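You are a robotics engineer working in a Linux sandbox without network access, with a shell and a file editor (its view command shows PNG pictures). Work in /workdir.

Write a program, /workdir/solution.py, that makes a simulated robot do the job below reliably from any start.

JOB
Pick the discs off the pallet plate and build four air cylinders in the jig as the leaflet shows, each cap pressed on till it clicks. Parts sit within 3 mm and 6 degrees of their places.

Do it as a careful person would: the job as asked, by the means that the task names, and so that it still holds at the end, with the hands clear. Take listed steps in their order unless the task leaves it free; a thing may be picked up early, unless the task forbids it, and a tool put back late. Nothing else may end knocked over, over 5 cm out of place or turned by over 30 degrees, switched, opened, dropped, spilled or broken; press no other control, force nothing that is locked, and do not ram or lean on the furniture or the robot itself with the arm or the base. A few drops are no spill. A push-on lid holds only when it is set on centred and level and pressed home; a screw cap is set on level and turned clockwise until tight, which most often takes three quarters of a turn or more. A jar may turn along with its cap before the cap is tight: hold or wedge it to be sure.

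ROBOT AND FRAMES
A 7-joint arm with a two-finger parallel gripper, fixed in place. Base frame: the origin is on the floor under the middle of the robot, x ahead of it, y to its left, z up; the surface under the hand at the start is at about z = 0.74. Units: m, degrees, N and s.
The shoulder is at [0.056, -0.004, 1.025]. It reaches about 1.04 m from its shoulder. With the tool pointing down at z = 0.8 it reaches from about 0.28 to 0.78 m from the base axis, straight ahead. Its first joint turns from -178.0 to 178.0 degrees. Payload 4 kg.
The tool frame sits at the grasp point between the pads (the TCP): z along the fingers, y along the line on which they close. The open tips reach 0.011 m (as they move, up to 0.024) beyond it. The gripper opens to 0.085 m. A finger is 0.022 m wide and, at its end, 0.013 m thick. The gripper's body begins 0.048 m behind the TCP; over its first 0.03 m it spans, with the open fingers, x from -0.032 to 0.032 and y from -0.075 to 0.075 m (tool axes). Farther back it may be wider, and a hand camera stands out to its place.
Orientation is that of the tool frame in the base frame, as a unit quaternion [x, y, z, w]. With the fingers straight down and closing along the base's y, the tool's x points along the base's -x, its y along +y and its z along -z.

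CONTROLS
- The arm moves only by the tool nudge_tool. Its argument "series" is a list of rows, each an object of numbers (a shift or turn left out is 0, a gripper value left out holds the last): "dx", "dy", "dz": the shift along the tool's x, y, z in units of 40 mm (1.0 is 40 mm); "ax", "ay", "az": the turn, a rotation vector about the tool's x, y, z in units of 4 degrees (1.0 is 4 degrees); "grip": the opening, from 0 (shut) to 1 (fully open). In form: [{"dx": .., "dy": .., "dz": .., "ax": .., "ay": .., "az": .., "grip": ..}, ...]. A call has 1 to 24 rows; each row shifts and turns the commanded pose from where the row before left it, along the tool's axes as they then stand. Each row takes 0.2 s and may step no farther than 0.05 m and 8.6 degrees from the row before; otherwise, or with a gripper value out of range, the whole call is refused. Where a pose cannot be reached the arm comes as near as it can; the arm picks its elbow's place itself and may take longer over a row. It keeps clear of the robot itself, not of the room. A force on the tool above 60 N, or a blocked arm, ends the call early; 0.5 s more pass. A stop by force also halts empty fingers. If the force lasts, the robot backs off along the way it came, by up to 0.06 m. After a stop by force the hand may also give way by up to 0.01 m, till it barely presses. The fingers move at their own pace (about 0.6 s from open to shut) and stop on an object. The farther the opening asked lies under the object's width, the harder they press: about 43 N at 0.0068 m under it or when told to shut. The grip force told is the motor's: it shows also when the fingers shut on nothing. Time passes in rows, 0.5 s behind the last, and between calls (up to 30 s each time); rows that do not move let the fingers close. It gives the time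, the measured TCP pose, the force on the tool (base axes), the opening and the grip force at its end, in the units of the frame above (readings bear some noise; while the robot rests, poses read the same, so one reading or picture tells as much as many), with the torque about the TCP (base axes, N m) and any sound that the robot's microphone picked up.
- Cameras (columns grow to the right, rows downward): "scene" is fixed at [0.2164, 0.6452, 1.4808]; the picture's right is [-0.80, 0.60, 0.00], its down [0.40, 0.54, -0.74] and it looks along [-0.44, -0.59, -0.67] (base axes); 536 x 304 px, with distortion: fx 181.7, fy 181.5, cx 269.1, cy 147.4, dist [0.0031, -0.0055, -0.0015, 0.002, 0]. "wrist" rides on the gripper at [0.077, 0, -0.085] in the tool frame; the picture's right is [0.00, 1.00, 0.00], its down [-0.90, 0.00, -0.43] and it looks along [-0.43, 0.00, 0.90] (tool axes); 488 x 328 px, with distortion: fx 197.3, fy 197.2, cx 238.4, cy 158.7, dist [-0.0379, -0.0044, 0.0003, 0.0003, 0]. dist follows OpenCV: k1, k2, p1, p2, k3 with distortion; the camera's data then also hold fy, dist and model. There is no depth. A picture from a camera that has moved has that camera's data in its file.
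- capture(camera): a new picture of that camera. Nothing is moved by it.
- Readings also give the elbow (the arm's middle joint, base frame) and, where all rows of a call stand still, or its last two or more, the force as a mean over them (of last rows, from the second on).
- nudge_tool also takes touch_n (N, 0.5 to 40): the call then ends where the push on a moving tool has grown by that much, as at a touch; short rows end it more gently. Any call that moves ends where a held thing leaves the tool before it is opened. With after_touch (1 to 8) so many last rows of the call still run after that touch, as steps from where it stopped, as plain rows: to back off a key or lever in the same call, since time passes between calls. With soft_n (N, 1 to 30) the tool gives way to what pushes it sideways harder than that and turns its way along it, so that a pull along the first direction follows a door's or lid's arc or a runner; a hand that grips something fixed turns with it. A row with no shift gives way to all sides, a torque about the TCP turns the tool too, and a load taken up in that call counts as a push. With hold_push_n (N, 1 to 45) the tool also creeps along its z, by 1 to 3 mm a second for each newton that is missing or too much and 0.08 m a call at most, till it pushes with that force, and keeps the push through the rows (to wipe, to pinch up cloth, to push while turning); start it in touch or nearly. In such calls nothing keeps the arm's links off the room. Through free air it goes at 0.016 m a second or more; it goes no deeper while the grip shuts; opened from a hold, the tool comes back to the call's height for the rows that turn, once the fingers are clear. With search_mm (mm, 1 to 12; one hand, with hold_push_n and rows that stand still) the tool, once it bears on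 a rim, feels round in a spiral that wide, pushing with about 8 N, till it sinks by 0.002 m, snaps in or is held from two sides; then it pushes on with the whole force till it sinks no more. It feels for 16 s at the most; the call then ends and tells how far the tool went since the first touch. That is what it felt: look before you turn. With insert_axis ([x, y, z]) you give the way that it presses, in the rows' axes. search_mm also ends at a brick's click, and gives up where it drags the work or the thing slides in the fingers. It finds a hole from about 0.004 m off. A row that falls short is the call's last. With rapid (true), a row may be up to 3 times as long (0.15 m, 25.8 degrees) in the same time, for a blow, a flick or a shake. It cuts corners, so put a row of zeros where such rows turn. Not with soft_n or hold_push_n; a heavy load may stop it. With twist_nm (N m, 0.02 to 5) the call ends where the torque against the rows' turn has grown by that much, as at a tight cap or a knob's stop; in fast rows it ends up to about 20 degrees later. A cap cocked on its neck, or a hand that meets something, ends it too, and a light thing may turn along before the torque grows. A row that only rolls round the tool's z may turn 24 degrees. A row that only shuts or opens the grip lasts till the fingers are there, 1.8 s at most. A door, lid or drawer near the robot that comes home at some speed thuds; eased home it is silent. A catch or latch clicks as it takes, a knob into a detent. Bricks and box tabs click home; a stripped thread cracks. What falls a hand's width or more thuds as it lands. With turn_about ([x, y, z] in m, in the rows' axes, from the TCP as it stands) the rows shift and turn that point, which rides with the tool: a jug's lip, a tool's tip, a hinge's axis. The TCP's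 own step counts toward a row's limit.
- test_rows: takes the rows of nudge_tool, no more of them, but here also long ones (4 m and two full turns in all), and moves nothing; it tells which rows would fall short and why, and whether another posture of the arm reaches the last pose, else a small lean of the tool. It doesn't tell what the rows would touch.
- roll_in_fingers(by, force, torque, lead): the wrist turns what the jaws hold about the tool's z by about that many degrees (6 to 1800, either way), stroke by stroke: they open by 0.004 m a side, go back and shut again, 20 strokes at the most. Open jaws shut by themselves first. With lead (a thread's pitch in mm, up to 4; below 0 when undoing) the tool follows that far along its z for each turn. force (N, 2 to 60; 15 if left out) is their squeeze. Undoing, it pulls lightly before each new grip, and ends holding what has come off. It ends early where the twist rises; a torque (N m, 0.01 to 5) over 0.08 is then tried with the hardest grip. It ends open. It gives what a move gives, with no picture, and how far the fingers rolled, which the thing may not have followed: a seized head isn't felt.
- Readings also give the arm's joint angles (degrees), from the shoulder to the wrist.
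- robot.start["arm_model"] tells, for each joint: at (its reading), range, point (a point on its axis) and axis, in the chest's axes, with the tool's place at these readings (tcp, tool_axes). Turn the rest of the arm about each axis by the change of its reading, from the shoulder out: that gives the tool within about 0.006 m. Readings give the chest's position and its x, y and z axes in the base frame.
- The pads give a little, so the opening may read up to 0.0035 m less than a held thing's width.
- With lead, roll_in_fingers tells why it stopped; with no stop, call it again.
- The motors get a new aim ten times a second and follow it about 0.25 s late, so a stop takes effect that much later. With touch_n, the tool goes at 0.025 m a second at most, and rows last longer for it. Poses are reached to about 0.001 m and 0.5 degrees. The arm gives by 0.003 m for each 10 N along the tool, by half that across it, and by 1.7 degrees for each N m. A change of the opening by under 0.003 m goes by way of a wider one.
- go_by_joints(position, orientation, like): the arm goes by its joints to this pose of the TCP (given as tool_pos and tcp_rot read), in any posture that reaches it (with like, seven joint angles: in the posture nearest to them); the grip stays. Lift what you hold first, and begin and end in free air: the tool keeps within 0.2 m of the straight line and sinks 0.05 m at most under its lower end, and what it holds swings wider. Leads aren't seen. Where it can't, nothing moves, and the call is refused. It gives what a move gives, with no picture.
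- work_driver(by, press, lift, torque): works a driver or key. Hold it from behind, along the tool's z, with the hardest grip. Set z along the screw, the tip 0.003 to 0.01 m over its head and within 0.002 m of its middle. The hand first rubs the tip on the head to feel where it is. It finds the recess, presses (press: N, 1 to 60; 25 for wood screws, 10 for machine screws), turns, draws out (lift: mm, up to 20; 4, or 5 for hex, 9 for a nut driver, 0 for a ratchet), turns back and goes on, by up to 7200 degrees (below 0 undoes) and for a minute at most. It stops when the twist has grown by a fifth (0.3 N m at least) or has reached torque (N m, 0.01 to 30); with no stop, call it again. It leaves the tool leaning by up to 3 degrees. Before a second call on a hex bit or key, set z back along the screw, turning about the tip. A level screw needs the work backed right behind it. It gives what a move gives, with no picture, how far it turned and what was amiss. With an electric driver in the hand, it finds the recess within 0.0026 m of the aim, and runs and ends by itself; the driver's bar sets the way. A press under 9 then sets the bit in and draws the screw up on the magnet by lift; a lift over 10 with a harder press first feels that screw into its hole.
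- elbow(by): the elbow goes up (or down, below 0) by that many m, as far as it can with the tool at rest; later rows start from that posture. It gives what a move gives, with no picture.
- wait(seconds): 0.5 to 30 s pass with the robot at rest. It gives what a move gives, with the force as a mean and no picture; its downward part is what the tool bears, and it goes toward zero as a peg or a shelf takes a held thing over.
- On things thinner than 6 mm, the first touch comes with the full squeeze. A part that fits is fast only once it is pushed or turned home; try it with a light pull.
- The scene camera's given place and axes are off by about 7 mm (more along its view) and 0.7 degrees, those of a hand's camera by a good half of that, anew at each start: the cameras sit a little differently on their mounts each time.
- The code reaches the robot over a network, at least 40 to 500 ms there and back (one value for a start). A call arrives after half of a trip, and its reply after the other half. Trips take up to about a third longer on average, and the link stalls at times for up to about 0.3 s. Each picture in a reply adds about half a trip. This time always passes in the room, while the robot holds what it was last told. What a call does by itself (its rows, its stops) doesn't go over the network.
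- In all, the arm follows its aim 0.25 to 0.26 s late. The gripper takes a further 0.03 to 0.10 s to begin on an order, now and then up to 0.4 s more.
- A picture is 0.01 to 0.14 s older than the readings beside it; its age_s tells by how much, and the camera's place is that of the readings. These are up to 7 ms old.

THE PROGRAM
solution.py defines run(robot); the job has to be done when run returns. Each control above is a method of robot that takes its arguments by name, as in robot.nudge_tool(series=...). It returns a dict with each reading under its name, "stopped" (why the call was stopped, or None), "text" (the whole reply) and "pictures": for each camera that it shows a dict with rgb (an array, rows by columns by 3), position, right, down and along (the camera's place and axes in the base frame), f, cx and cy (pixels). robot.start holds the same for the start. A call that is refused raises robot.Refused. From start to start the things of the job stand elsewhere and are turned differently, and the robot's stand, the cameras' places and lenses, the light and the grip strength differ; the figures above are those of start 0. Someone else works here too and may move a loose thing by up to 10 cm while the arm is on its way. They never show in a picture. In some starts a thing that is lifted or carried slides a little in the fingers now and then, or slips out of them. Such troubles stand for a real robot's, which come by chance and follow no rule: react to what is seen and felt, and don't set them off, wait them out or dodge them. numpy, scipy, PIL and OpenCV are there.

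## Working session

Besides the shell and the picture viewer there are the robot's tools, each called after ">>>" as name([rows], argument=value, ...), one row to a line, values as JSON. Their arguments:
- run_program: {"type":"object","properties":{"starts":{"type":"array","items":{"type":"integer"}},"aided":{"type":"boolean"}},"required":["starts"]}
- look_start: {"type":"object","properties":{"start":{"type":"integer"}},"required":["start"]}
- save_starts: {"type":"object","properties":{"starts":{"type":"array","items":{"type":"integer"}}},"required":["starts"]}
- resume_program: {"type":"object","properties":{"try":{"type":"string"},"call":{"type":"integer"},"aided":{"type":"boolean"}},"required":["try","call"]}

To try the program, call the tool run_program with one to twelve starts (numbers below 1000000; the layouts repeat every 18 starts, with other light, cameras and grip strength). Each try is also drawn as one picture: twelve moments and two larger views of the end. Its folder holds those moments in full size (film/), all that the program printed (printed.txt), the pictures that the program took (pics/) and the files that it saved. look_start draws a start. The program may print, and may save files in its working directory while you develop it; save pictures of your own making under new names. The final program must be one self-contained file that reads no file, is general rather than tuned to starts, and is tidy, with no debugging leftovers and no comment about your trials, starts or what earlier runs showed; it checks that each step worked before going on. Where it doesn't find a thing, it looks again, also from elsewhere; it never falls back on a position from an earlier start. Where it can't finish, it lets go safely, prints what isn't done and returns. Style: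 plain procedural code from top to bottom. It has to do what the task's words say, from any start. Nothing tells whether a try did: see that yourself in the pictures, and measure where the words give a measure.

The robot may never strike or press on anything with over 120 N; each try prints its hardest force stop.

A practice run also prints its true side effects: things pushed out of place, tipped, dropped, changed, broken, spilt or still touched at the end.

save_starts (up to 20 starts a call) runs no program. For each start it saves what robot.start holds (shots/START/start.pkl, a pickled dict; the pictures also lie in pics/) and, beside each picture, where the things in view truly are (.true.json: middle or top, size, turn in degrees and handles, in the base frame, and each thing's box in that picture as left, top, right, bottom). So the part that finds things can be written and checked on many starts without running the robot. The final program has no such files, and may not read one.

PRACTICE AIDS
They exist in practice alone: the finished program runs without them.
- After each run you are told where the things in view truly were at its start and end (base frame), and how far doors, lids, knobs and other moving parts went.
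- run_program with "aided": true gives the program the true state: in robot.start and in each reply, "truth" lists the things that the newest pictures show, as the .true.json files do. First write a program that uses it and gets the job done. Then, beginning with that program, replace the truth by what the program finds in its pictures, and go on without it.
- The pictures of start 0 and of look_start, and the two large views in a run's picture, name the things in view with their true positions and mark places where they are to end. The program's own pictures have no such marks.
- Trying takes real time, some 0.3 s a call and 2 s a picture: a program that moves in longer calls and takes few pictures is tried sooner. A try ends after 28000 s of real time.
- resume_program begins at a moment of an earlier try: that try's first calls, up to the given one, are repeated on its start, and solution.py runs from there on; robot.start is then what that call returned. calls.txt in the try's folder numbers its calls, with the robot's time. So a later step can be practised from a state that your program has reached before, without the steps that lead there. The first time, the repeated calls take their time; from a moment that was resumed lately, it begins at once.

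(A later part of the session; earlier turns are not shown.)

```bash
cd /workdir && ls dev runs | head -100 && cat dev/p1.py
```

```text
dev:
base.py
base2.py
cache.pkl
collect1.py
collect2.py
exp1.py
off.py
p1.py
p2.py
p3.py
p4.py
sheet.py
t1.py
t10.py
t11.py
t12.py
t13.py
t14.py
t2.py
t3.py
t4.py
t5.py
t6.py
t7.py
t8.py
t9.py
vis0.py

runs:
002_start1
003_start5
004_start5
005_start2
006_start2
007_start2
008_start2
009_start2
010_start2
011_start2
012_start12
012_start8
013_start30
013_start31
014_start32
014_start35
014_start38
014_start40
014_start42
014_start43
014_start44
014_start47
015_start32
"""Build four air cylinders in the jig: discs, then pistons, then springs, then caps."""
import cv2
import numpy as np
from scipy.optimize import least_squares
from scipy.spatial.transform import Rotation

TABLE = 0.74
UP = np.array([0.0, 0.0, 1.0])
SHOULDER = np.array([0.06, 0.0, 1.025])
UPPER_ARM, FOREARM, HAND = 0.421, 0.314, 0.31
FULL_OPENING = 0.085
HOME = np.array([0.48, -0.05, 1.05])
HOME_JOINTS = [0, 15, 0, 85, 0, 80, -90]

arm = {}
world = {}
rng = np.random.default_rng(0)


class Trouble(Exception):
    """A step went otherwise than planned."""


# ---------------------------------------------------------------- geometry

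def unit(v):
    return v / np.maximum(np.linalg.norm(v, axis=-1, keepdims=True), 1e-12)


def dot(a, b):
    return np.einsum('...i,...i->...', a, b)


def wrap(degrees):
    return (degrees + 180) % 360 - 180


def angle_between(a, b):
    return np.degrees(np.arccos(np.clip(dot(a, b), -1, 1)))


def grid(*values):
    """All combinations of the values, one per row."""
    return np.stack(np.meshgrid(*values, indexing='ij'), -1).reshape(-1, len(values)).astype(float)


def placed(points, poses):
    """Points of a fixture in the base frame, for poses (x, y, yaw)."""
    x, y, yaw = np.asarray(poses, float).T[..., None]
    u, v, z = np.asarray(points, float).T
    c, s = np.cos(np.radians(yaw)), np.sin(np.radians(yaw))
    return np.stack([x + c * u - s * v, y + s * u + c * v, z + 0 * x], -1)


def tool_rotation(yaw, lean=0.0):
    """Fingers down and closing level, the camera toward yaw; a positive lean lifts the camera."""
    yaw, lean = np.radians(np.broadcast_arrays(yaw, lean))
    x = np.stack([np.cos(yaw) * np.cos(lean), np.sin(yaw) * np.cos(lean), np.sin(lean)], -1)
    y = np.stack([np.sin(yaw), -np.cos(yaw), 0 * yaw], -1)
    return np.stack([x, y, np.cross(x, y)], -1)


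def tip_depth(opening):
    """How far the fingertips reach beyond the TCP."""
    return np.sqrt(0.057 ** 2 - (opening / 2 - 0.006) ** 2) - 0.0327


def strain(pos, rot):
    """How awkward a pose is for the arm: 0 when easy, 1 and more when out of its range."""
    along = rot[..., 2]
    wrist = pos - HAND * along - SHOULDER
    span = np.linalg.norm(wrist, axis=-1)
    outward = unit(wrist * [1, 1, 0])
    corner = (span ** 2 + FOREARM ** 2 - UPPER_ARM ** 2) / (2 * span * FOREARM)
    slope = np.arcsin(wrist[..., 2] / span) - np.arccos(np.clip(corner, -1, 1))
    forearm = outward * np.cos(slope)[..., None] + UP * np.sin(slope)[..., None]
    hinge = np.cross(UP, outward)
    droop = 90 - angle_between(along, np.cross(hinge, forearm))
    bend, roll = angle_between(forearm, along), angle_between(hinge, -rot[..., 1])
    return np.max([0 * span, (span - 0.64) / 0.08, (0.30 - span) / 0.052, (bend - 95) / 15,
                   (roll - 115) / 45, (20 - droop) / 30], 0)


def path(pos0, rot0, pos1, rot1, step=0.04):
    """Poses along a straight line; the tool turns the way round that the last joint allows."""
    flip = Rotation.from_rotvec([np.pi, 0, 0])
    ends = []
    for pos, rot in ((pos0, rot0), (pos1, rot1)):
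        swing = unit(np.cross(-UP, rot[:, 2])) * angle_between(-UP, rot[:, 2])
        side = Rotation.from_rotvec(-swing, degrees=True).apply(rot[:, 0])
        bearing = np.degrees(np.arctan2(pos[1], pos[0] - SHOULDER[0]))
        yaw = bearing + wrap(np.degrees(np.arctan2(side[1], side[0])) - bearing)
        ends.append(np.r_[pos, swing, yaw])
    change = ends[1] - ends[0]
    turn = np.linalg.norm(change[3:6]) + abs(change[6])
    count = int(np.ceil(max(np.linalg.norm(change[:3]) / step, turn / 8.2, 1)))
    poses = np.linspace(ends[0], ends[1], count + 1)
    rots = (Rotation.from_rotvec(poses[:, 3:6], degrees=True)
            * Rotation.from_rotvec(poses[:, 6:] * UP, degrees=True) * flip)
    return poses[:, :3], rots.as_matrix()


# ---------------------------------------------------------------- arm and gripper

def note(reply):
    arm['pos'] = np.array(reply['tool_pos'], float)
    arm['rot'] = Rotation.from_quat(reply['tcp_rot']).as_matrix()
    arm['opening'] = reply['grip_width']
    arm['squeeze'] = reply['grip_force']
    arm['joints'] = np.array(reply['joint angles'])
    arm['heard'] += [line for line in reply['text'].split('\n') if line.startswith('heard')]
    return reply


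def move(robot, pos, rot=None, step=0.04, touch=None):
    """Go straight to a pose; with touch (N), stop at a contact and return whether there was one."""
    start, pos = arm['aim'], np.array(pos, float)
    rot = arm['aim_rot'] if rot is None else rot
    points, rots = path(start, arm['aim_rot'], pos, rot, step)
    shifts = np.einsum('nji,nj->ni', rots[:-1], np.diff(points, axis=0)) / 0.04
    turns = Rotation.from_matrix(rots[:-1].transpose(0, 2, 1) @ rots[1:]).as_rotvec(degrees=True) / 4
    rows = [dict(zip(('dx', 'dy', 'dz', 'ax', 'ay', 'az'), row)) for row in np.c_[shifts, turns].tolist()]
    options = {'touch_n': touch} if touch else {}
    for first in range(0, len(rows), 24):
        stopped = note(robot.nudge_tool(series=rows[first:first + 24], **options))['stopped']
        if stopped:
            break
    if stopped and touch and 'as much as was asked' in stopped:
        way = unit(pos - start)
        arm['aim'] = start + way * dot(arm['pos'] - start, way)
        return True
    if stopped or np.linalg.norm(arm['pos'] - pos) > 0.008 or np.abs(arm['rot'] - rot).max() > 0.06:
        arm['aim'], arm['aim_rot'] = arm['pos'], arm['rot']
        raise Trouble(stopped or 'the arm fell short of its aim')
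    arm['aim'], arm['aim_rot'] = pos, rot
    return False


def grip(robot, opening):
    note(robot.nudge_tool(series=[{'grip': float(np.clip(opening / FULL_OPENING, 0, 1))}]))


def go_home(robot):
    """Go by the joints to a high pose with the elbow up, which also fixes the commanded pose."""
    rot = tool_rotation(-90)
    note(robot.go_by_joints(position=HOME.tolist(), like=HOME_JOINTS,
                            orientation=Rotation.from_matrix(rot).as_quat().tolist()))
    arm['aim'], arm['aim_rot'] = HOME, rot


# ---------------------------------------------------------------- hand camera

def camera_axes(picture):
    return Rotation.from_matrix(np.column_stack([picture[k] for k in ('right', 'down', 'along')])).as_matrix()


def set_up_camera(start):
    """Take the camera's nominal mount from the start's readings."""
    picture = start['pictures']['wrist']
    axes = camera_axes(picture)
    arm['mount_pos'] = axes.T @ (picture['position'] - arm['pos'])
    arm['mount_rot'] = arm['rot'].T @ axes
    arm['mount_error'] = np.zeros(6)


def capture(robot):
    note(robot.wait(seconds=0.5))
    picture = robot.capture(camera='wrist')['pictures']['wrist']
    return make_view(picture, arm['pos'], arm['opening'])
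```

```bash
cd /workdir && cat dev/p2.py
```

```text
MAT_COLOUR = np.array([-0.23, 0.0, -0.16], np.float32)


def ramp(value, low, high):
    return np.clip((value - low) / (high - low), 0, 1)


def colour_cast(tone):
    """How far the green mat's colour in a picture is from its plain colour."""
    red, green, blue = tone.transpose(2, 0, 1)
    mat = (2 * green - red - blue > 0.24) & (np.abs(red - blue) < 0.3) & (green > 4.2)
    return np.median((tone - green[..., None])[mat], 0) - MAT_COLOUR if mat.sum() > 2000 else 0


def make_view(picture, pos, opening):
    """A picture with its camera's data, its colour classes and the part that the fingers leave free."""
    axes = camera_axes(picture)
    tone = np.log(cv2.GaussianBlur(picture['rgb'].astype(np.float32), (0, 0), 0.6) + 12)
    if 'cast' not in arm:
        arm['cast'] = colour_cast(tone)
    tone -= arm['cast']
    view = {'axes': axes, 'pos': pos + axes @ arm['mount_pos'], 'tone': tone, 'rgb': picture['rgb'],
            'lens': np.r_[[picture[k] for k in ('f', 'fy', 'cx', 'cy')], picture['dist']].tolist()}
    red, green, blue = tone.transpose(2, 0, 1)
    view['green'] = ramp(green - red, 0.1, 0.17) * ramp(green - blue, 0.03, 0.1)
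    view['cream'] = ramp(green - blue, 0.06, 0.11) * ramp(np.abs(green - red), 0.15, 0.08) * ramp(green, 4.5, 4.9)
    view['pale'] = ramp(green - red, 0.17, 0.1) * ramp(red, 4.5, 4.9)
    view['yellow'] = ramp(np.minimum(red, green) - blue, 0.35, 0.7)
    view['blue'] = ramp(blue - red, 0.15, 0.45)
    view['red'] = ramp(red - green, 0.2, 0.5)
    view['black'] = ramp(tone.max(2), 4.6, 4.2)
    view['shade'] = np.exp(tone) / 255
    slopes = [cv2.Sobel(view['shade'], -1, *order, scale=1 / 8) for order in ((1, 0), (0, 1))]
    view['edge'] = np.tanh(np.sqrt(np.square(slopes).sum((0, 3))) / 0.08)
    view['grey'] = 1 - np.max([view[name] for name in ('green', 'cream', 'blue', 'red')], 0)
    corners = np.sqrt(np.abs(cv2.cornerMinEigenVal(green.copy(), 5)))
    view['odd'] = np.maximum(view['grey'] * ramp(picture['rgb'].max(2), 252, 240), ramp(corners, 0.02, 0.06)).astype(np.float32)
    free = np.ones(red.shape, np.uint8)
    for block in hand_blocks(opening)[:4] + [[(-0.02, 0.02), (-0.075, 0.075), (-0.08, -0.048)]]:
        corners = project(view, pos + grid(*block) @ arm['mount_rot'] @ axes.T)
        cv2.fillConvexPoly(free, cv2.convexHull(np.clip(corners, -3000, 3000).astype(np.int32)), 0)
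    view['free'] = cv2.erode(free, np.ones((9, 9)), borderValue=0).astype(np.float32)
    return view


def hand_blocks(opening):
    """The hand as boxes in tool axes: two pads, two links, body, camera and wrist."""
    side, tip = opening / 2, tip_depth(opening)
    blocks = [[(-0.011, 0.011), (sign * side, sign * (side + 0.013)), (tip - 0.04, tip)] for sign in (-1, 1)]
    blocks += [[(-0.019, 0.019), (sign * (side + 0.002), sign * (side + 0.028)), (-0.06, tip - 0.04)]
               for sign in (-1, 1)]
    return blocks + [[(-0.035, 0.035), (-0.075, 0.075), (-0.08, -0.052)],
                     [(0.03, 0.1), (-0.05, 0.05), (-0.13, -0.075)],
                     [(-0.048, 0.048), (-0.048, 0.048), (-0.35, -0.08)]]


def eye(view):
    """The camera's place and axes, with the error of its mount taken out."""
    error = arm['mount_error']
    return view['pos'] + view['axes'] @ error[:3], view['axes'] @ Rotation.from_rotvec(error[3:]).as_matrix()


def project(view, points):
    pos, axes = eye(view)
    fx, fy, cx, cy, k1, k2, p1, p2, k3 = view['lens']
    local = (points - pos.astype(points.dtype)) @ axes.astype(points.dtype)
    depth = np.maximum(local[..., 2], 1e-4)
    x, y = local[..., 0] / depth, local[..., 1] / depth
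    r = np.minimum(x * x + y * y, 3.0)
    gain = 1 + r * (k1 + r * (k2 + r * k3))
    return np.stack([fx * (x * gain + 2 * p1 * x * y + p2 * (r + 2 * x * x)) + cx,
                     fy * (y * gain + 2 * p2 * x * y + p1 * (r + 2 * y * y)) + cy], -1)


def sample(image, pixels):
    """The image's values at a table of pixel places; 0 outside of it."""
    return cv2.remap(image, np.clip(pixels, -9, 9999).astype(np.float32), None, cv2.INTER_LINEAR)


def level_grid(centre, half, cell):
    """A level square of points."""
    steps = np.arange(-round(half / cell), round(half / cell) + 1) * cell
    return centre + grid(steps, steps, [0]).reshape(len(steps), len(steps), 3)


def evolve(score, seeds, spread, rounds=14, size=200):
    """Improve the best seeds by ever smaller random changes; gives the best one and its score."""
    seeds = np.array(seeds, float)
    values = np.concatenate([score(seeds[k:k + 1000]) for k in range(0, len(seeds), 1000)])
    for k in range(rounds):
        best = np.argsort(-values)[:size // 8]
        base, plus, minus = seeds[best[rng.integers(len(best), size=(3, size))]]
        trials = base + 0.5 * (plus - minus) + rng.normal(size=base.shape) * spread * 0.75 ** k
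        seeds, values = np.vstack([seeds[best], trials]), np.r_[values[best], score(trials)]
    return seeds[values.argmax()], values.max()


# ---------------------------------------------------------------- fixtures

def outline(x0, x1, y0, y1, z, offsets):
    """Points round a level rectangle, so far outside of its edges."""
    along = np.linspace(0.12, 0.88, 5)
    return np.vstack([np.vstack([grid([x0 - d, x1 + d], y0 + (y1 - y0) * along, [z]),
                                 grid(x0 + (x1 - x0) * along, [y0 - d, y1 + d], [z])]) for d in offsets])


def find_fixture(views, marks, region):
    """The pose (x, y, yaw) at which the marks (points, colour, wanted or not) fit best, and how well."""
    def score(poses):
        total = 0
        for points, colour, sign in marks:
            votes, seen = 0, 0
            for view in views:
                pixels = project(view, placed(points, poses))
                free = sample(view['free'], pixels)
                votes, seen = votes + free * (2 * sample(view[colour], pixels) - 1), seen + free
            total = total + sign * (votes / (seen + 0.2)).mean(1)
        return total / len(marks)
    return evolve(score, rng.uniform(*region, (int(np.clip(np.prod(np.ptp(region, axis=0)[:2]) * 15000, 500, 8000)), 3)), [0.01, 0.01, 4], 16)


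def track_mark(view, reference, point):
    """The pixel at which a view shows what the reference shows at a point of the jig, or None."""
    cell, reach = 0.00025, 12
    patches = []
    for source, half in ((view, 0.005 + reach * cell), (reference, 0.005)):
        pixels = project(source, level_grid(point, half, cell))
        if sample(source['free'], pixels).mean() < 0.9:
            return None
        red, _, blue = sample(source['tone'], pixels).transpose(2, 0, 1)
        patches.append(red - blue if point[2] < JIG_TOP - 0.003 else red.copy())
    match = cv2.matchTemplate(*patches, cv2.TM_CCOEFF_NORMED)
    peak = np.array(np.unravel_index(match.argmax(), match.shape))
    if match.max() < 0.65 or np.abs(peak - reach).max() == reach:
        return None
    lines = match[peak[0] - 1:peak[0] + 2, peak[1]], match[peak[0], peak[1] - 1:peak[1] + 2]
    fine = [(c - a) / (4 * b - 2 * a - 2 * c) for a, b, c in lines]
    return project(view, point + np.r_[peak + fine - reach, 0] * cell)


def adjust_mount(sightings, marks):
    """Fit the camera's mount and the marks' places to sightings (view, mark's number, pixel)."""
    def misfit(x):
        arm['mount_error'], points = x[:6], x[6:].reshape(-1, 3)
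        return np.concatenate([project(view, points[k]) - pixel for view, k, pixel in sightings]
                              + [x[:3] / 0.02, x[3:6] / 0.03, (points - JIG_MARKS)[:, 2] / 0.002])

    fit = least_squares(misfit, np.r_[arm['mount_error'], marks.ravel()], loss='soft_l1', f_scale=0.3, x_scale='jac')
    arm['mount_error'] = fit.x[:6]
    return fit.x[6:].reshape(-1, 3), np.median(np.abs(fit.fun[:2 * len(sightings)]))


def calibrate(views):
    """Find the error of the camera's mount at which all views agree on the jig; tells whether they do."""
    for reach in (0.02, 0.008):
        near = world['jig'] + np.outer([-1, 1], [reach, reach, 3])
        poses = [find_fixture([view], JIG_LOOK, near)[0] for view in views]
        sightings = [(view, k, pixel) for view, pose in zip(views, poses)
                     for k, pixel in enumerate(project(view, placed(JIG_MARKS, pose)))]
        marks, _ = adjust_mount(sightings, placed(JIG_MARKS, world['jig']))
        world['jig'] = find_fixture(views, JIG_LOOK, near)[0]
    for _ in range(2):
        sightings = []
        for k, mark in enumerate(marks):
            tracks = [[(view, k, track_mark(view, reference, mark)) for view in views] for reference in views]
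            sightings += max(([s for s in track if s[2] is not None] for track in tracks), key=len)
        if len(sightings) < 3 * len(marks):
            return False
        marks, misfit = adjust_mount(sightings, marks)
    arm['dbg'] = marks, len(sightings), misfit
    return misfit < 0.25


JIG_TOP = 0.762
POCKETS = np.array([(-0.038, 0.038, JIG_TOP), (-0.038, -0.038, JIG_TOP), (0.038, 0.038, JIG_TOP), (0.038, -0.038, JIG_TOP)])
JIG_MARKS = np.vstack([POCKETS + [-0.028, 0.027, 0], grid([-0.085], [-0.0595, 0.0595], [0.7565])])
STRIPE = (-0.09, -0.08, -0.0595, 0.0595, 0.7565)
JIG_BASE = (-0.0905, 0.08, -0.0875, 0.0875, 0.756)
RING = np.array([(np.cos(a), np.sin(a), 0) for a in np.radians(np.arange(0, 360, 15))])
JIG_LOOK = [(outline(*STRIPE, [-0.0007, -0.0015, -0.004]), 'yellow', 1), (outline(*STRIPE, [0.0007, 0.0015, 0.004]), 'yellow', -1),
            (outline(*JIG_BASE, [-0.005, -0.02, -0.04]), 'green', -1), (outline(*JIG_BASE, [0.012, 0.03]), 'green', 1),
            (np.vstack([pocket + 0.022 * RING for pocket in POCKETS]), 'edge', 1)]
TRAY = (-0.1, 0.1, -0.11, 0.11, 0.748)
TRAY_LOOK = [(outline(*TRAY, [-0.001, -0.003, -0.008, -0.03, -0.06]), 'cream', 1),
             (outline(*TRAY, [-0.001, -0.002]), 'green', -1), (outline(*TRAY, [0.001, 0.002, 0.008, 0.025]), 'green', 1)]
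PALLET = (-0.0575, 0.0575, -0.0925, 0.0925, 0.789)
PALLET_LOOK = [(outline(*PALLET, [-0.002, -0.008, -0.03]), 'green', -1), (outline(*PALLET, [0.002, 0.008, 0.03]), 'green', 1),
               (outline(*PALLET, [-0.005]), 'cream', -1),
               (np.vstack([(-0.031, y, 0.805) + 0.012 * RING[::2] for y in (-0.063, 0.063)]), 'red', 1)]
```

```bash
cd /workdir && cat dev/p3.py
```

```text
BENCH = (-0.2, 0.42, -0.55, 0.55, TABLE)
PEGS = np.vstack([np.c_[grid([x], [-0.079, -0.0263, 0.0263, 0.079], [0.748]), [size] * 4]
                  for x, size in ((0.0, (0.004, 0.011)), (0.065, (0.009, 0.014)), (0.065, (0.004, 0.022)))])
TRAY_MARKS = ([(x - 0.005, x + 0.005, -0.026, 0.026) for x in (-0.088, -0.021, 0.032)]
              + [(x - 0.003, x + 0.003, y - 0.003, y + 0.003) for x in (-0.092, 0.092) for y in (-0.102, 0.102)])
LEAFLET_SLOPE, LEAFLET_HALF, LEAFLET_DEPTH, LEAFLET_TOP = 1.88, 0.21, 0.2, 1.005


def sloped(points):
    return points + points[:, :1] * LEAFLET_SLOPE * UP


LEAFLET_EDGE = np.linspace(-0.19, 0.19, 9)
LEAFLET_LOOK = [(sloped(np.vstack([grid([0.001, 0.003], LEAFLET_EDGE, [TABLE]),
                                   grid([0.003, 0.01, 0.02, 0.04, 0.06], [-0.207, 0.207], [TABLE])])), 'green', -1),
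                (grid([-0.003, -0.012], LEAFLET_EDGE, [TABLE]), 'green', 1),
                (grid([-0.003, 0.005], [-0.235, -0.22, -0.214, 0.214, 0.22, 0.235], [TABLE]), 'green', 1),
                (sloped(grid([0.002, 0.03, 0.06, 0.09], [-0.205, -0.07, 0.07, 0.205], [TABLE])), 'pale', 1)]

MAP_CORNER, MAP_SHAPE, MAP_CELL = np.array([0.0, -0.9]), (1300, 1700), 0.001


def slab(x0, x1, y0, y1, z, step=0.002):
    return grid(np.linspace(x0, x1, int((x1 - x0) / step) + 2), np.linspace(y0, y1, int((y1 - y0) / step) + 2), [z])


def drum(radius, low, high):
    """Points on the surface of an upright cylinder."""
    turn = np.radians(np.arange(0, 360, 5))
    r, z = np.vstack([grid(np.linspace(0, radius, 12), [low, high]), grid([radius], np.linspace(low, high, 14))]).T
    return np.stack(np.broadcast_arrays(np.outer(r, np.cos(turn)), np.outer(r, np.sin(turn)), z[:, None]), -1).reshape(-1, 3)


def cells(points):
    index = np.rint((points[..., :2] - MAP_CORNER) / MAP_CELL).astype(int)
    return np.clip(index[..., 0], 0, MAP_SHAPE[0] - 1), np.clip(index[..., 1], 0, MAP_SHAPE[1] - 1)


def widened(heights, margin):
    size = 2 * round(margin / MAP_CELL) + 1
    return cv2.dilate(heights, cv2.getStructuringElement(cv2.MORPH_ELLIPSE if size < 16 else cv2.MORPH_RECT, (size, size)))


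def painted(heights, points):
    heights = heights.copy()
    np.maximum.at(heights, cells(points), points[:, 2].astype(np.float32))
    return heights


def map_fixtures():
    """Height maps of the bench with the fixtures found so far, and the fixtures as convex pieces."""
    pieces = {'jig': [slab(*JIG_BASE), slab(-0.076, 0.076, -0.076, 0.076, JIG_TOP)],
              'tray': [slab(*TRAY)] + [drum(radius, 0, tall) + (x, y, z) for x, y, z, radius, tall in PEGS]
              + [slab(*mark, TRAY[4]) for mark in TRAY_MARKS],
              'pallet': [slab(*PALLET), slab(-0.06, 0.06, -0.125, 0.125, 0.748)],
              'leaflet': [np.minimum(sloped(slab(0, LEAFLET_DEPTH, -LEAFLET_HALF, LEAFLET_HALF, TABLE + 0.01)), LEAFLET_TOP)]}
    pieces = {name: [placed(piece, world[name]) for piece in group] for name, group in pieces.items() if name in world}
    limits = [slab(BENCH[1] if 'leaflet' in world else 0.16, 0.6, -0.7, 0.7, LEAFLET_TOP),
              slab(BENCH[0], BENCH[1], -0.85, BENCH[2] - 0.05, 0.8)]
    if 'pallet' not in world:
        limits.append(slab(-0.06, 0.14, 0.13, 0.38, 0.815))
    plates = pieces['jig'] + pieces.get('tray', [])[:1] + pieces.get('pallet', [])
    everything = sum(pieces.values(), [placed(np.vstack(limits), world['jig'])])
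    for name, group in (('floor', plates), ('ground', everything)):
        heights = painted(np.full(MAP_SHAPE, TABLE, np.float32), np.vstack(group))
        world[name] = cv2.morphologyEx(heights, cv2.MORPH_CLOSE, np.ones((3, 3)))
    world['pieces'] = {name: [footed(piece) for piece in group[name == 'tray':]] for name, group in pieces.items()}


def footed(points):
    """A few of a piece's points, and the same ones down on what it stands on."""
    rim = points[cv2.convexHull(points[:, :2].astype(np.float32), returnPoints=False)[:, 0]]
    points = np.vstack([rim, points[::1 + len(points) // 500]])
    foot = TRAY[4] if np.ptp(points[:, :2], axis=0).max() < 0.08 else TABLE
    return np.vstack([points, points * [1, 1, 0] + foot * UP])


def hand_points(opening):
    """Points on the pads and points on the rest of the hand, in tool axes."""
    groups = []
    for block, step in zip(hand_blocks(opening), [(0.006, 0.007, 0.014)] * 2 + [(0.014, 0.014, 0.03)] * 4 + [(0.05,) * 3]):
        groups.append(grid(*[np.linspace(a, b, int(np.ceil(abs(b - a) / s)) + 1) for (a, b), s in zip(block, step)]))
    return np.vstack(groups[:2]), np.vstack(groups[2:])


def headroom(heights, points, pos, rot):
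    """For each pose, how far the tool's points could sink before they meet the map."""
    spots = pos[:, None] + points @ rot.transpose(0, 2, 1)
    return (spots[..., 2] - heights[cells(spots)]).min(1)


def obstacles(without=None):
    points = [surface(part) for part in world['parts'] if part is not without]
    return painted(world['ground'], np.vstack(points)) if points else world['ground']


def travel(robot, pos, rot, load=None):
    """Go to a pose by the lowest way that keeps the hand and its load clear."""
    heights = widened(obstacles(load), 0.012)
    points = np.vstack(hand_points(arm['opening']))
    if load:
        points = np.vstack([points, surface({**load, 'pose': load['in_hand']})[::17]])
    start, start_rot = arm['aim'], arm['aim_rot']
    spots, rots = path(start, start_rot, pos, rot, 0.01)
    if headroom(heights, points, spots, rots).min() > 0.015:
        move(robot, pos, rot)
        return
    routes = []
    inward = min(start[0], pos[0], world['jig'][0] + 0.04)
    for via in ((start + pos) / 2, np.r_[inward, start[1:]], np.r_[inward, pos[1:]]):
        for via_rot in (rots[len(rots) // 2], rot, start_rot):
            legs = [path(start, start_rot, via, via_rot, 0.01), path(via, via_rot, pos, rot, 0.01)]
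            way, turns = (np.concatenate(pieces) for pieces in zip(*legs))
            level = (way[:, 2] - headroom(heights, points, way, turns)).max() + 0.012
            way[:, 2] = np.maximum(way[:, 2], level)
            cost = level + 0.0005 * len(way) + 2 * max(strain(way, turns).max() - 0.9, 0)
            routes.append((cost, level, via, via_rot))
    _, level, via, via_rot = min(routes, key=lambda route: route[0])
    for spot, turn in ((start, start_rot), (via, via_rot), (pos, rot)):
        spot = np.r_[spot[:2], max(spot[2], level)]
        if np.abs(spot - arm['aim']).max() > 1e-4 or np.abs(turn - arm['aim_rot']).max() > 1e-3:
            move(robot, spot, turn)
    if level > pos[2]:
        move(robot, pos, rot)


def look(robot, target, distance, earlier=(), yaw=None):
    """Take a picture of a point from a free pose, at an angle to the earlier views."""
    options = grid(np.arange(-180, 180, 15), [-15, 0, 15, 30, 45, 60], [0, 0.3], [1, 1.25, 1.6])
    yaws, leans, offsets, stretch = options.T
    rot = tool_rotation(yaws, leans)
    sight = unit(np.stack([0 * offsets, -offsets, 1 + 0 * offsets], -1))
    toward = np.einsum('nij,nj->ni', rot @ arm['mount_rot'], sight)
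    eyes = target - toward * (distance * stretch)[:, None]
    pos = eyes - rot @ (arm['mount_rot'] @ arm['mount_pos'])
    heights = obstacles()
    rays = target - toward[:, None] * np.linspace(0.035, distance, 40)[:, None]
    now = np.degrees(np.arctan2(arm['aim_rot'][1, 0], arm['aim_rot'][0, 0]))
    cost = (2 * strain(pos, rot) + 10 * (strain(pos, rot) > 0.8) + 2 * (stretch - 1) + np.abs(leans) / 90 + offsets / 2
            + np.abs(angle_between(-toward, UP) - 28) / 40
            + (np.abs(yaws - now) / 400 if yaw is None else np.abs(wrap(yaws - yaw)) / 45)
            + 5 * (rays[..., 2] < heights[cells(rays)]).any(1)
            + 100 * (headroom(widened(heights, 0.015), np.vstack(hand_points(arm['opening'])), pos, rot) < 0.016))
    for view in earlier:
        cost += 2 * ramp(angle_between(toward, unit(target - view['pos'])), 48, 0)
    best = cost.argmin()
    if cost[best] >= 10:
        raise Trouble('no place to look from')
    travel(robot, pos[best], rot[best])
    return capture(robot)


SHAPES = {'disc': [(0.02, 0, 0.025)], 'short disc': [(0.02, 0, 0.022)],
          'piston': [(0.0145, 0, 0.006), (0.0048, 0.006, 0.031)], 'spring': [(0.0075, 0, 0.011)],
          'cap': [(0.0145, 0, 0.004), (0.02, 0.004, 0.008)]}


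def frame(axis):
    """A rotation that turns z into the axis."""
    side = unit(np.cross(axis, [1, 0, 0] if abs(axis[0]) < 0.8 else [0, 1, 0]))
    return np.column_stack([side, np.cross(axis, side), axis])


def surface(part):
    drums = SHAPES[part['shape']]
    points = np.vstack([drum(*piece) for piece in drums]) - drums[-1][2] / 2 * UP
    return part['pose'][:3] + points @ frame(part['pose'][3:]).T
```

```bash
cd /workdir && cat dev/p4.py; cat dev/off.py
```

```text
# ---------------------------------------------------------------- parts

BORES = {'disc': (0.015, 0.025), 'short disc': (0.015, 0.022), 'spring': (0.0057, 0.011), 'cap': (0.0055, 0.008)}


def edge_table(shape):
    """Samples of a shape's edges as rows: radius, height, angle, which face (0 for a flank), length, is a bore."""
    drums, rows = SHAPES[shape], []
    rims = [(radius, z, face, 0) for radius, low, high in drums for z, face in ((low, -1), (high, 1))
            if not any(other[0] > radius and z in other[1:] for other in drums)]
    if shape in BORES:
        rims.append((*BORES[shape], 1, 1))
    if shape in ('spring', 'cap'):
        rims.append((BORES[shape][0], 0, -1, 1))
    for radius, z, face, bore in rims:
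        count = 32 if radius > 0.01 else 16
        rows += [(radius, z, 2 * np.pi * (k + 0.5) / count, face, 2 * np.pi * radius / count, bore) for k in range(count)]
    for radius, low, high in drums:
        count = int(np.ceil((high - low) / 0.003))
        rows += [(radius, low + (k + 0.5) * (high - low) / count, side, 0, (high - low) / count, 0)
                 for side in (-1, 1) for k in range(count)]
    return np.array(rows).T


EDGES = {shape: edge_table(shape).astype(np.float32) for shape in SHAPES}


def contour(shape, poses, origin, step):
    """A shape's edges as seen from a place: points just inside and outside, visible lengths, which are outline."""
    radius, z, angle, face, length, bore = EDGES[shape]
    middle = SHAPES[shape][-1][2] / 2
    axis, to_eye = unit(poses[:, 3:]), origin - poses[:, :3]
    front = unit(to_eye - dot(to_eye, axis)[:, None] * axis)
    basis = np.stack([front, np.cross(axis, front), axis], 1).astype(np.float32)
    span, rise = (dot(to_eye, way)[:, None].astype(np.float32) for way in (front, axis))
    flank, above = face == 0, rise + middle - z
    angle = np.where(flank, angle * np.arccos(radius / np.maximum(span, radius)), angle)
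    cos, sin = np.cos(angle), np.sin(angle)
    lean = span * cos - radius
    wall, lid = (lean > 0) & (bore == 0), face * above > 0
    seen = np.where(flank, span > radius, wall | lid)
    for other, low, high in SHAPES[shape]:
        t = (np.clip(z, low, high) - z) / (above + 1e-9)
        seen &= (t <= 0) | (np.hypot((1 - t) * radius * cos + t * span, (1 - t) * radius * sin) > other)
    size = np.where(flank, span, np.hypot(above, lean)) + 1e-9
    sign = np.sign(above - face * lean)
    outward, upward = np.where(flank, 1, sign * above / size), np.where(flank, 0, -sign * lean / size)
    inside, outside = (np.stack([(radius + d * outward) * cos, (radius + d * outward) * sin, z - middle + d * upward], -1)
                       @ basis + poses[:, None, :3].astype(np.float32) for d in (-step, step))
    return inside, outside, seen * length * size / np.hypot(span, rise), (flank | (wall != lid)) & (bore == 0)


def likeness(shape, colour, poses, views, width):
    """How well the views show a part's edges, and its colour inside of them, at each pose."""
    total, weight = 0, 1e-9
    for view in views:
        origin = eye(view)[0]
        step = float(width * np.linalg.norm(poses[0, :3] - origin) / view['lens'][0])
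        inside, outside, lengths, outer = contour(shape, poses, origin, step)
        inside, outside = project(view, inside), project(view, outside)
        inner, around = sample(view['shade'], inside), sample(view['shade'], outside)
        contrast = np.sqrt(dot(inner - around, inner - around))
        value = (contrast / (contrast + 0.04 + 0.09 * (inner + around)[..., 1]) - 0.25
                 + 0.5 * outer * (sample(view[colour], inside) - sample(view[colour], outside)))
        free = sample(view['free'], outside)
        total, weight = total + (lengths * free * value).sum(1), weight + max(free.mean(), 0.3)
    return total / weight / (4 * np.pi * max(SHAPES[shape])[0])


def depth_below(shape, axes):
    """How far a part's lowest point lies under its centre, for each direction of its axis."""
    drums, upward = SHAPES[shape], unit(axes)[..., 2]
    return np.max([radius * np.sqrt(1 - upward ** 2 + 1e-12) - (z - drums[-1][2] / 2) * upward
                   for radius, low, high in drums for z in (low, high)], 0)


def fit_upright(shape, colour, views, near, reach):
    """The best pose of a part standing upright with its centre at the height of near, and its likeness."""
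    def poses(spots):
        return np.c_[spots, np.tile(np.r_[near[2], UP], (len(spots), 1))]

    steps = np.linspace(-reach, reach, 2 * int(reach / 0.0015) + 1)
    seeds = near[:2] + grid(steps, steps)
    spot = seeds[likeness(shape, colour, poses(seeds), views, 1.5).argmax()]
    spot, value = evolve(lambda x: likeness(shape, colour, poses(x), views, 0.8),
                         spot + rng.normal(0, 0.001, (40, 2)), 0.0005, 6, 40)
    return poses(spot[None])[0], value


def fit_leaning(shape, colour, views, near, reach, floors):
    """The best pose of a part that rests in any attitude on one of the floors, and its likeness."""
    def score(poses, width):
        gaps = poses[:, 2] - depth_below(shape, poses[:, 3:]) - np.array(floors)[:, None]
        return (likeness(shape, colour, poses, views, width) + 20 * np.minimum(gaps.max(0), 0)
                - 20 * np.minimum(np.abs(gaps).min(0), 0.003))

    axes = unit(rng.normal(size=(1000, 3)) + UP * rng.choice([0, 2, 6], (1000, 1)))
    seeds = np.c_[near[:2] + rng.normal(0, reach / 2, (1000, 2)), rng.choice(floors, 1000) + depth_below(shape, axes), axes]
    spread = np.repeat([0.0015, 0.15], 3)
    pose, _ = evolve(lambda x: score(x, 1.6), seeds, spread, 8, 200)
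    pose[3:] = unit(pose[3:])
    pose, value = evolve(lambda x: score(x, 0.8), pose + rng.normal(size=(160, 6)) * spread / 2, spread / 4, 12, 80)
    return np.r_[pose[:3], unit(pose[3:])], value


def best_views(views, point, count=4):
    """The nearest of the views in which nothing hides a point."""
    ranked = []
    for view in views:
        ray = np.linspace(point + 0.02 * UP, view['pos'], 60)
        free = sample(view['free'], project(view, (point + 0.012 * RING)[None])).mean()
        if free > 0.7 and (ray[:, 2] > world['floor'][cells(ray)]).all() and (ray[8:, 2] > world['ground'][cells(ray[8:])]).all():
            ranked.append((np.linalg.norm(point - view['pos']) / free, len(ranked), view))
    return [view for _, _, view in sorted(ranked)[:count]]


def fit_part(shape, colour, views, near, reach):
    """A part of that shape near a point: upright, unless leaning fits clearly better."""
    floors = np.unique(world['floor'][cells(near + np.vstack([0.022 * RING, 0.008 * RING]))]).astype(float)
    half = SHAPES[shape][-1][2] / 2
    pose, value = max((fit_upright(shape, colour, views, np.r_[near[:2], floor + half], reach) for floor in floors),
                      key=lambda fit: fit[1])
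    other, better = fit_leaning(shape, colour, views, near, reach, floors)
    dbg = value, better, angle_between(other[3:], UP)
    if shape == 'spring' and other[5] < 0:
        other[3:] *= -1
    if better > value + 0.04 and (angle_between(other[3:], UP) > 3 or better > value + 0.1):
        pose, value = other, better
    return {'shape': shape, 'colour': colour, 'pose': pose, 'likeness': value, 'dbg': dbg}


def uncovered(view, solids):
    """The part of a view that neither the fingers nor the solids cover."""
    mask = view['free'].copy()
    size = np.array(mask.shape[::-1])
    for points in solids:
        pixels = project(view, points)
        pixels = pixels[(np.abs(pixels - size / 2) < 0.7 * size).all(1)]
        if len(pixels) > 2:
            cv2.fillConvexPoly(mask, cv2.convexHull(np.rint(pixels).astype(np.int32)), 0)
    return cv2.erode(mask, np.ones((3, 3)))


def stains(views, colour, solids, region, radius):
    """Places in a region of the bench at which the views agree on a colour that the solids don't explain."""
    (x0, y0), (x1, y1) = region
    xs, ys = np.arange(x0, x1, 0.002), np.arange(y0, y1, 0.002)
    points = grid(xs, ys, [0]).reshape(len(xs), len(ys), 3)
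    points[..., 2] = world['floor'][cells(points)] + 0.005
    votes, seen, most = 0, 0, 1e-6
    for view in views:
        pixels = project(view, points.astype(np.float32))
        weight = np.linalg.norm(points - view['pos'], axis=-1) ** -3
        mask = weight * sample(uncovered(view, solids), pixels)
        votes, seen = votes + mask * sample(view[colour], pixels), seen + mask
        most = most + weight * sample(view['free'], pixels)
    votes, seen = (cv2.GaussianBlur(layer / most, (0, 0), radius / 0.004) for layer in (votes, seen))
    share = votes / (seen + 0.1) * on_bench(points)
    size = 2 * int(radius / 0.002) + 1
    peaks = (share > 0.3) & (share == cv2.dilate(share, np.ones((size, size))))
    world['dbg'] = share
    return points[peaks][np.argsort(-share[peaks])]


def on_bench(points, margin=0.006):
    x, y, yaw = world['jig']
    local = (points - [x, y, 0]) @ Rotation.from_rotvec(yaw * UP, degrees=True).as_matrix()
    return ((local[..., :2] > np.add(BENCH[0:3:2], margin)) & (local[..., :2] < np.subtract(BENCH[1:4:2], margin))).all(-1)
# offline harness
import sys,pickle,time,json,glob,os
import numpy as np
np.set_printoptions(suppress=True,linewidth=170,precision=4)
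def build(*parts):
    G={}
    exec(compile(''.join(open(f'/workdir/dev/{p}.py').read() for p in parts),'sol','exec'),G)
    return G
def open_data(G,path):
    d=pickle.load(open(path,'rb')); G['arm'].clear(); G['world'].clear(); G['arm']['heard']=[]
    G['note'](d['start']); G['set_up_camera'](d['start'])
    def mk(v):
        if isinstance(v,list): return [mk(x) for x in v]
        if isinstance(v,dict) and 'picture' in v: return G['make_view'](v['picture'],v['pos'],v['opening'])
        if isinstance(v,dict): return {k:mk(x) for k,x in v.items()}
        return v
    return {k:(mk(v) if k!='start' else v) for k,v in d.items()}
def mosaic(G,views,centre,half,cell,key='rgb'):
    P=G['level_grid'](np.array(centre),half,cell); S=[];
    for v in views:
        uv=G['project'](v,P); f=G['sample'](v['free'],uv)>0.99
        im=G['sample'](v[key],uv).astype(np.float32); im[~f]=np.nan; S.append(im)
    import warnings; warnings.simplefilter('ignore')
    return np.nan_to_num(np.nanmedian(S,0))
TJ={0:None}
def truth_jig(d):
    D=np.array([t['centre'] for t in d['truth'] if t['name']=='cylinder disc']); return np.r_[D[:,:2].min(0)-[0.009,0.187],0]
def overlay(G,v,shape,pose,half=0.028,n=190,draw=True,centre=None):
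    import cv2
    P=pose[:3] if centre is None else centre; uv=G['project'](v,P); o=G['eye'](v)[0]; s=half/np.linalg.norm(P-o)*197*2/n
    M=np.array([[s,0,uv[0]-s*n/2],[0,s,uv[1]-s*n/2]])
    im=cv2.warpAffine(v['rgb'],M,(n,n),flags=cv2.WARP_INVERSE_MAP|cv2.INTER_CUBIC)
    if draw:
        pts,nr,L,outer=G['contour'](shape,pose[None],o,0.0)
        for q,l,ou in zip((G['project'](v,pts[0])-M[:,2])/s,L[0],outer[0]):
            if l>0: cv2.circle(im,(int(q[0]*16),int(q[1]*16)),16,(255,0,255) if ou else (255,255,0),-1,cv2.LINE_AA,4)
    return im
def kind_of(G,c,J):
    T=c['truth']; P=np.array(T['centre']); V=c['views']
    shape={'cylinder disc':'disc','rod piston':'piston','cylinder cap':'cap','return spring':'spring'}[T['name']]
    if T['size'][2]==0.022: shape='short disc'
    if shape=='disc': col='red' if P[0]-J[0]<0.04 else 'grey'
    elif shape=='piston': col='black' if np.mean([G['sample'](v['black'],G['project'](v,P[None,None])) for v in V])>0.4 else 'grey'
    else: col={'short disc':'black','cap':'blue','spring':'grey'}[shape]
    floor=0.786 if 'disc' in shape else (0.748 if T['foot_top_z'][0]>0.745 else 0.74)
    return shape,col,floor,P,V
```

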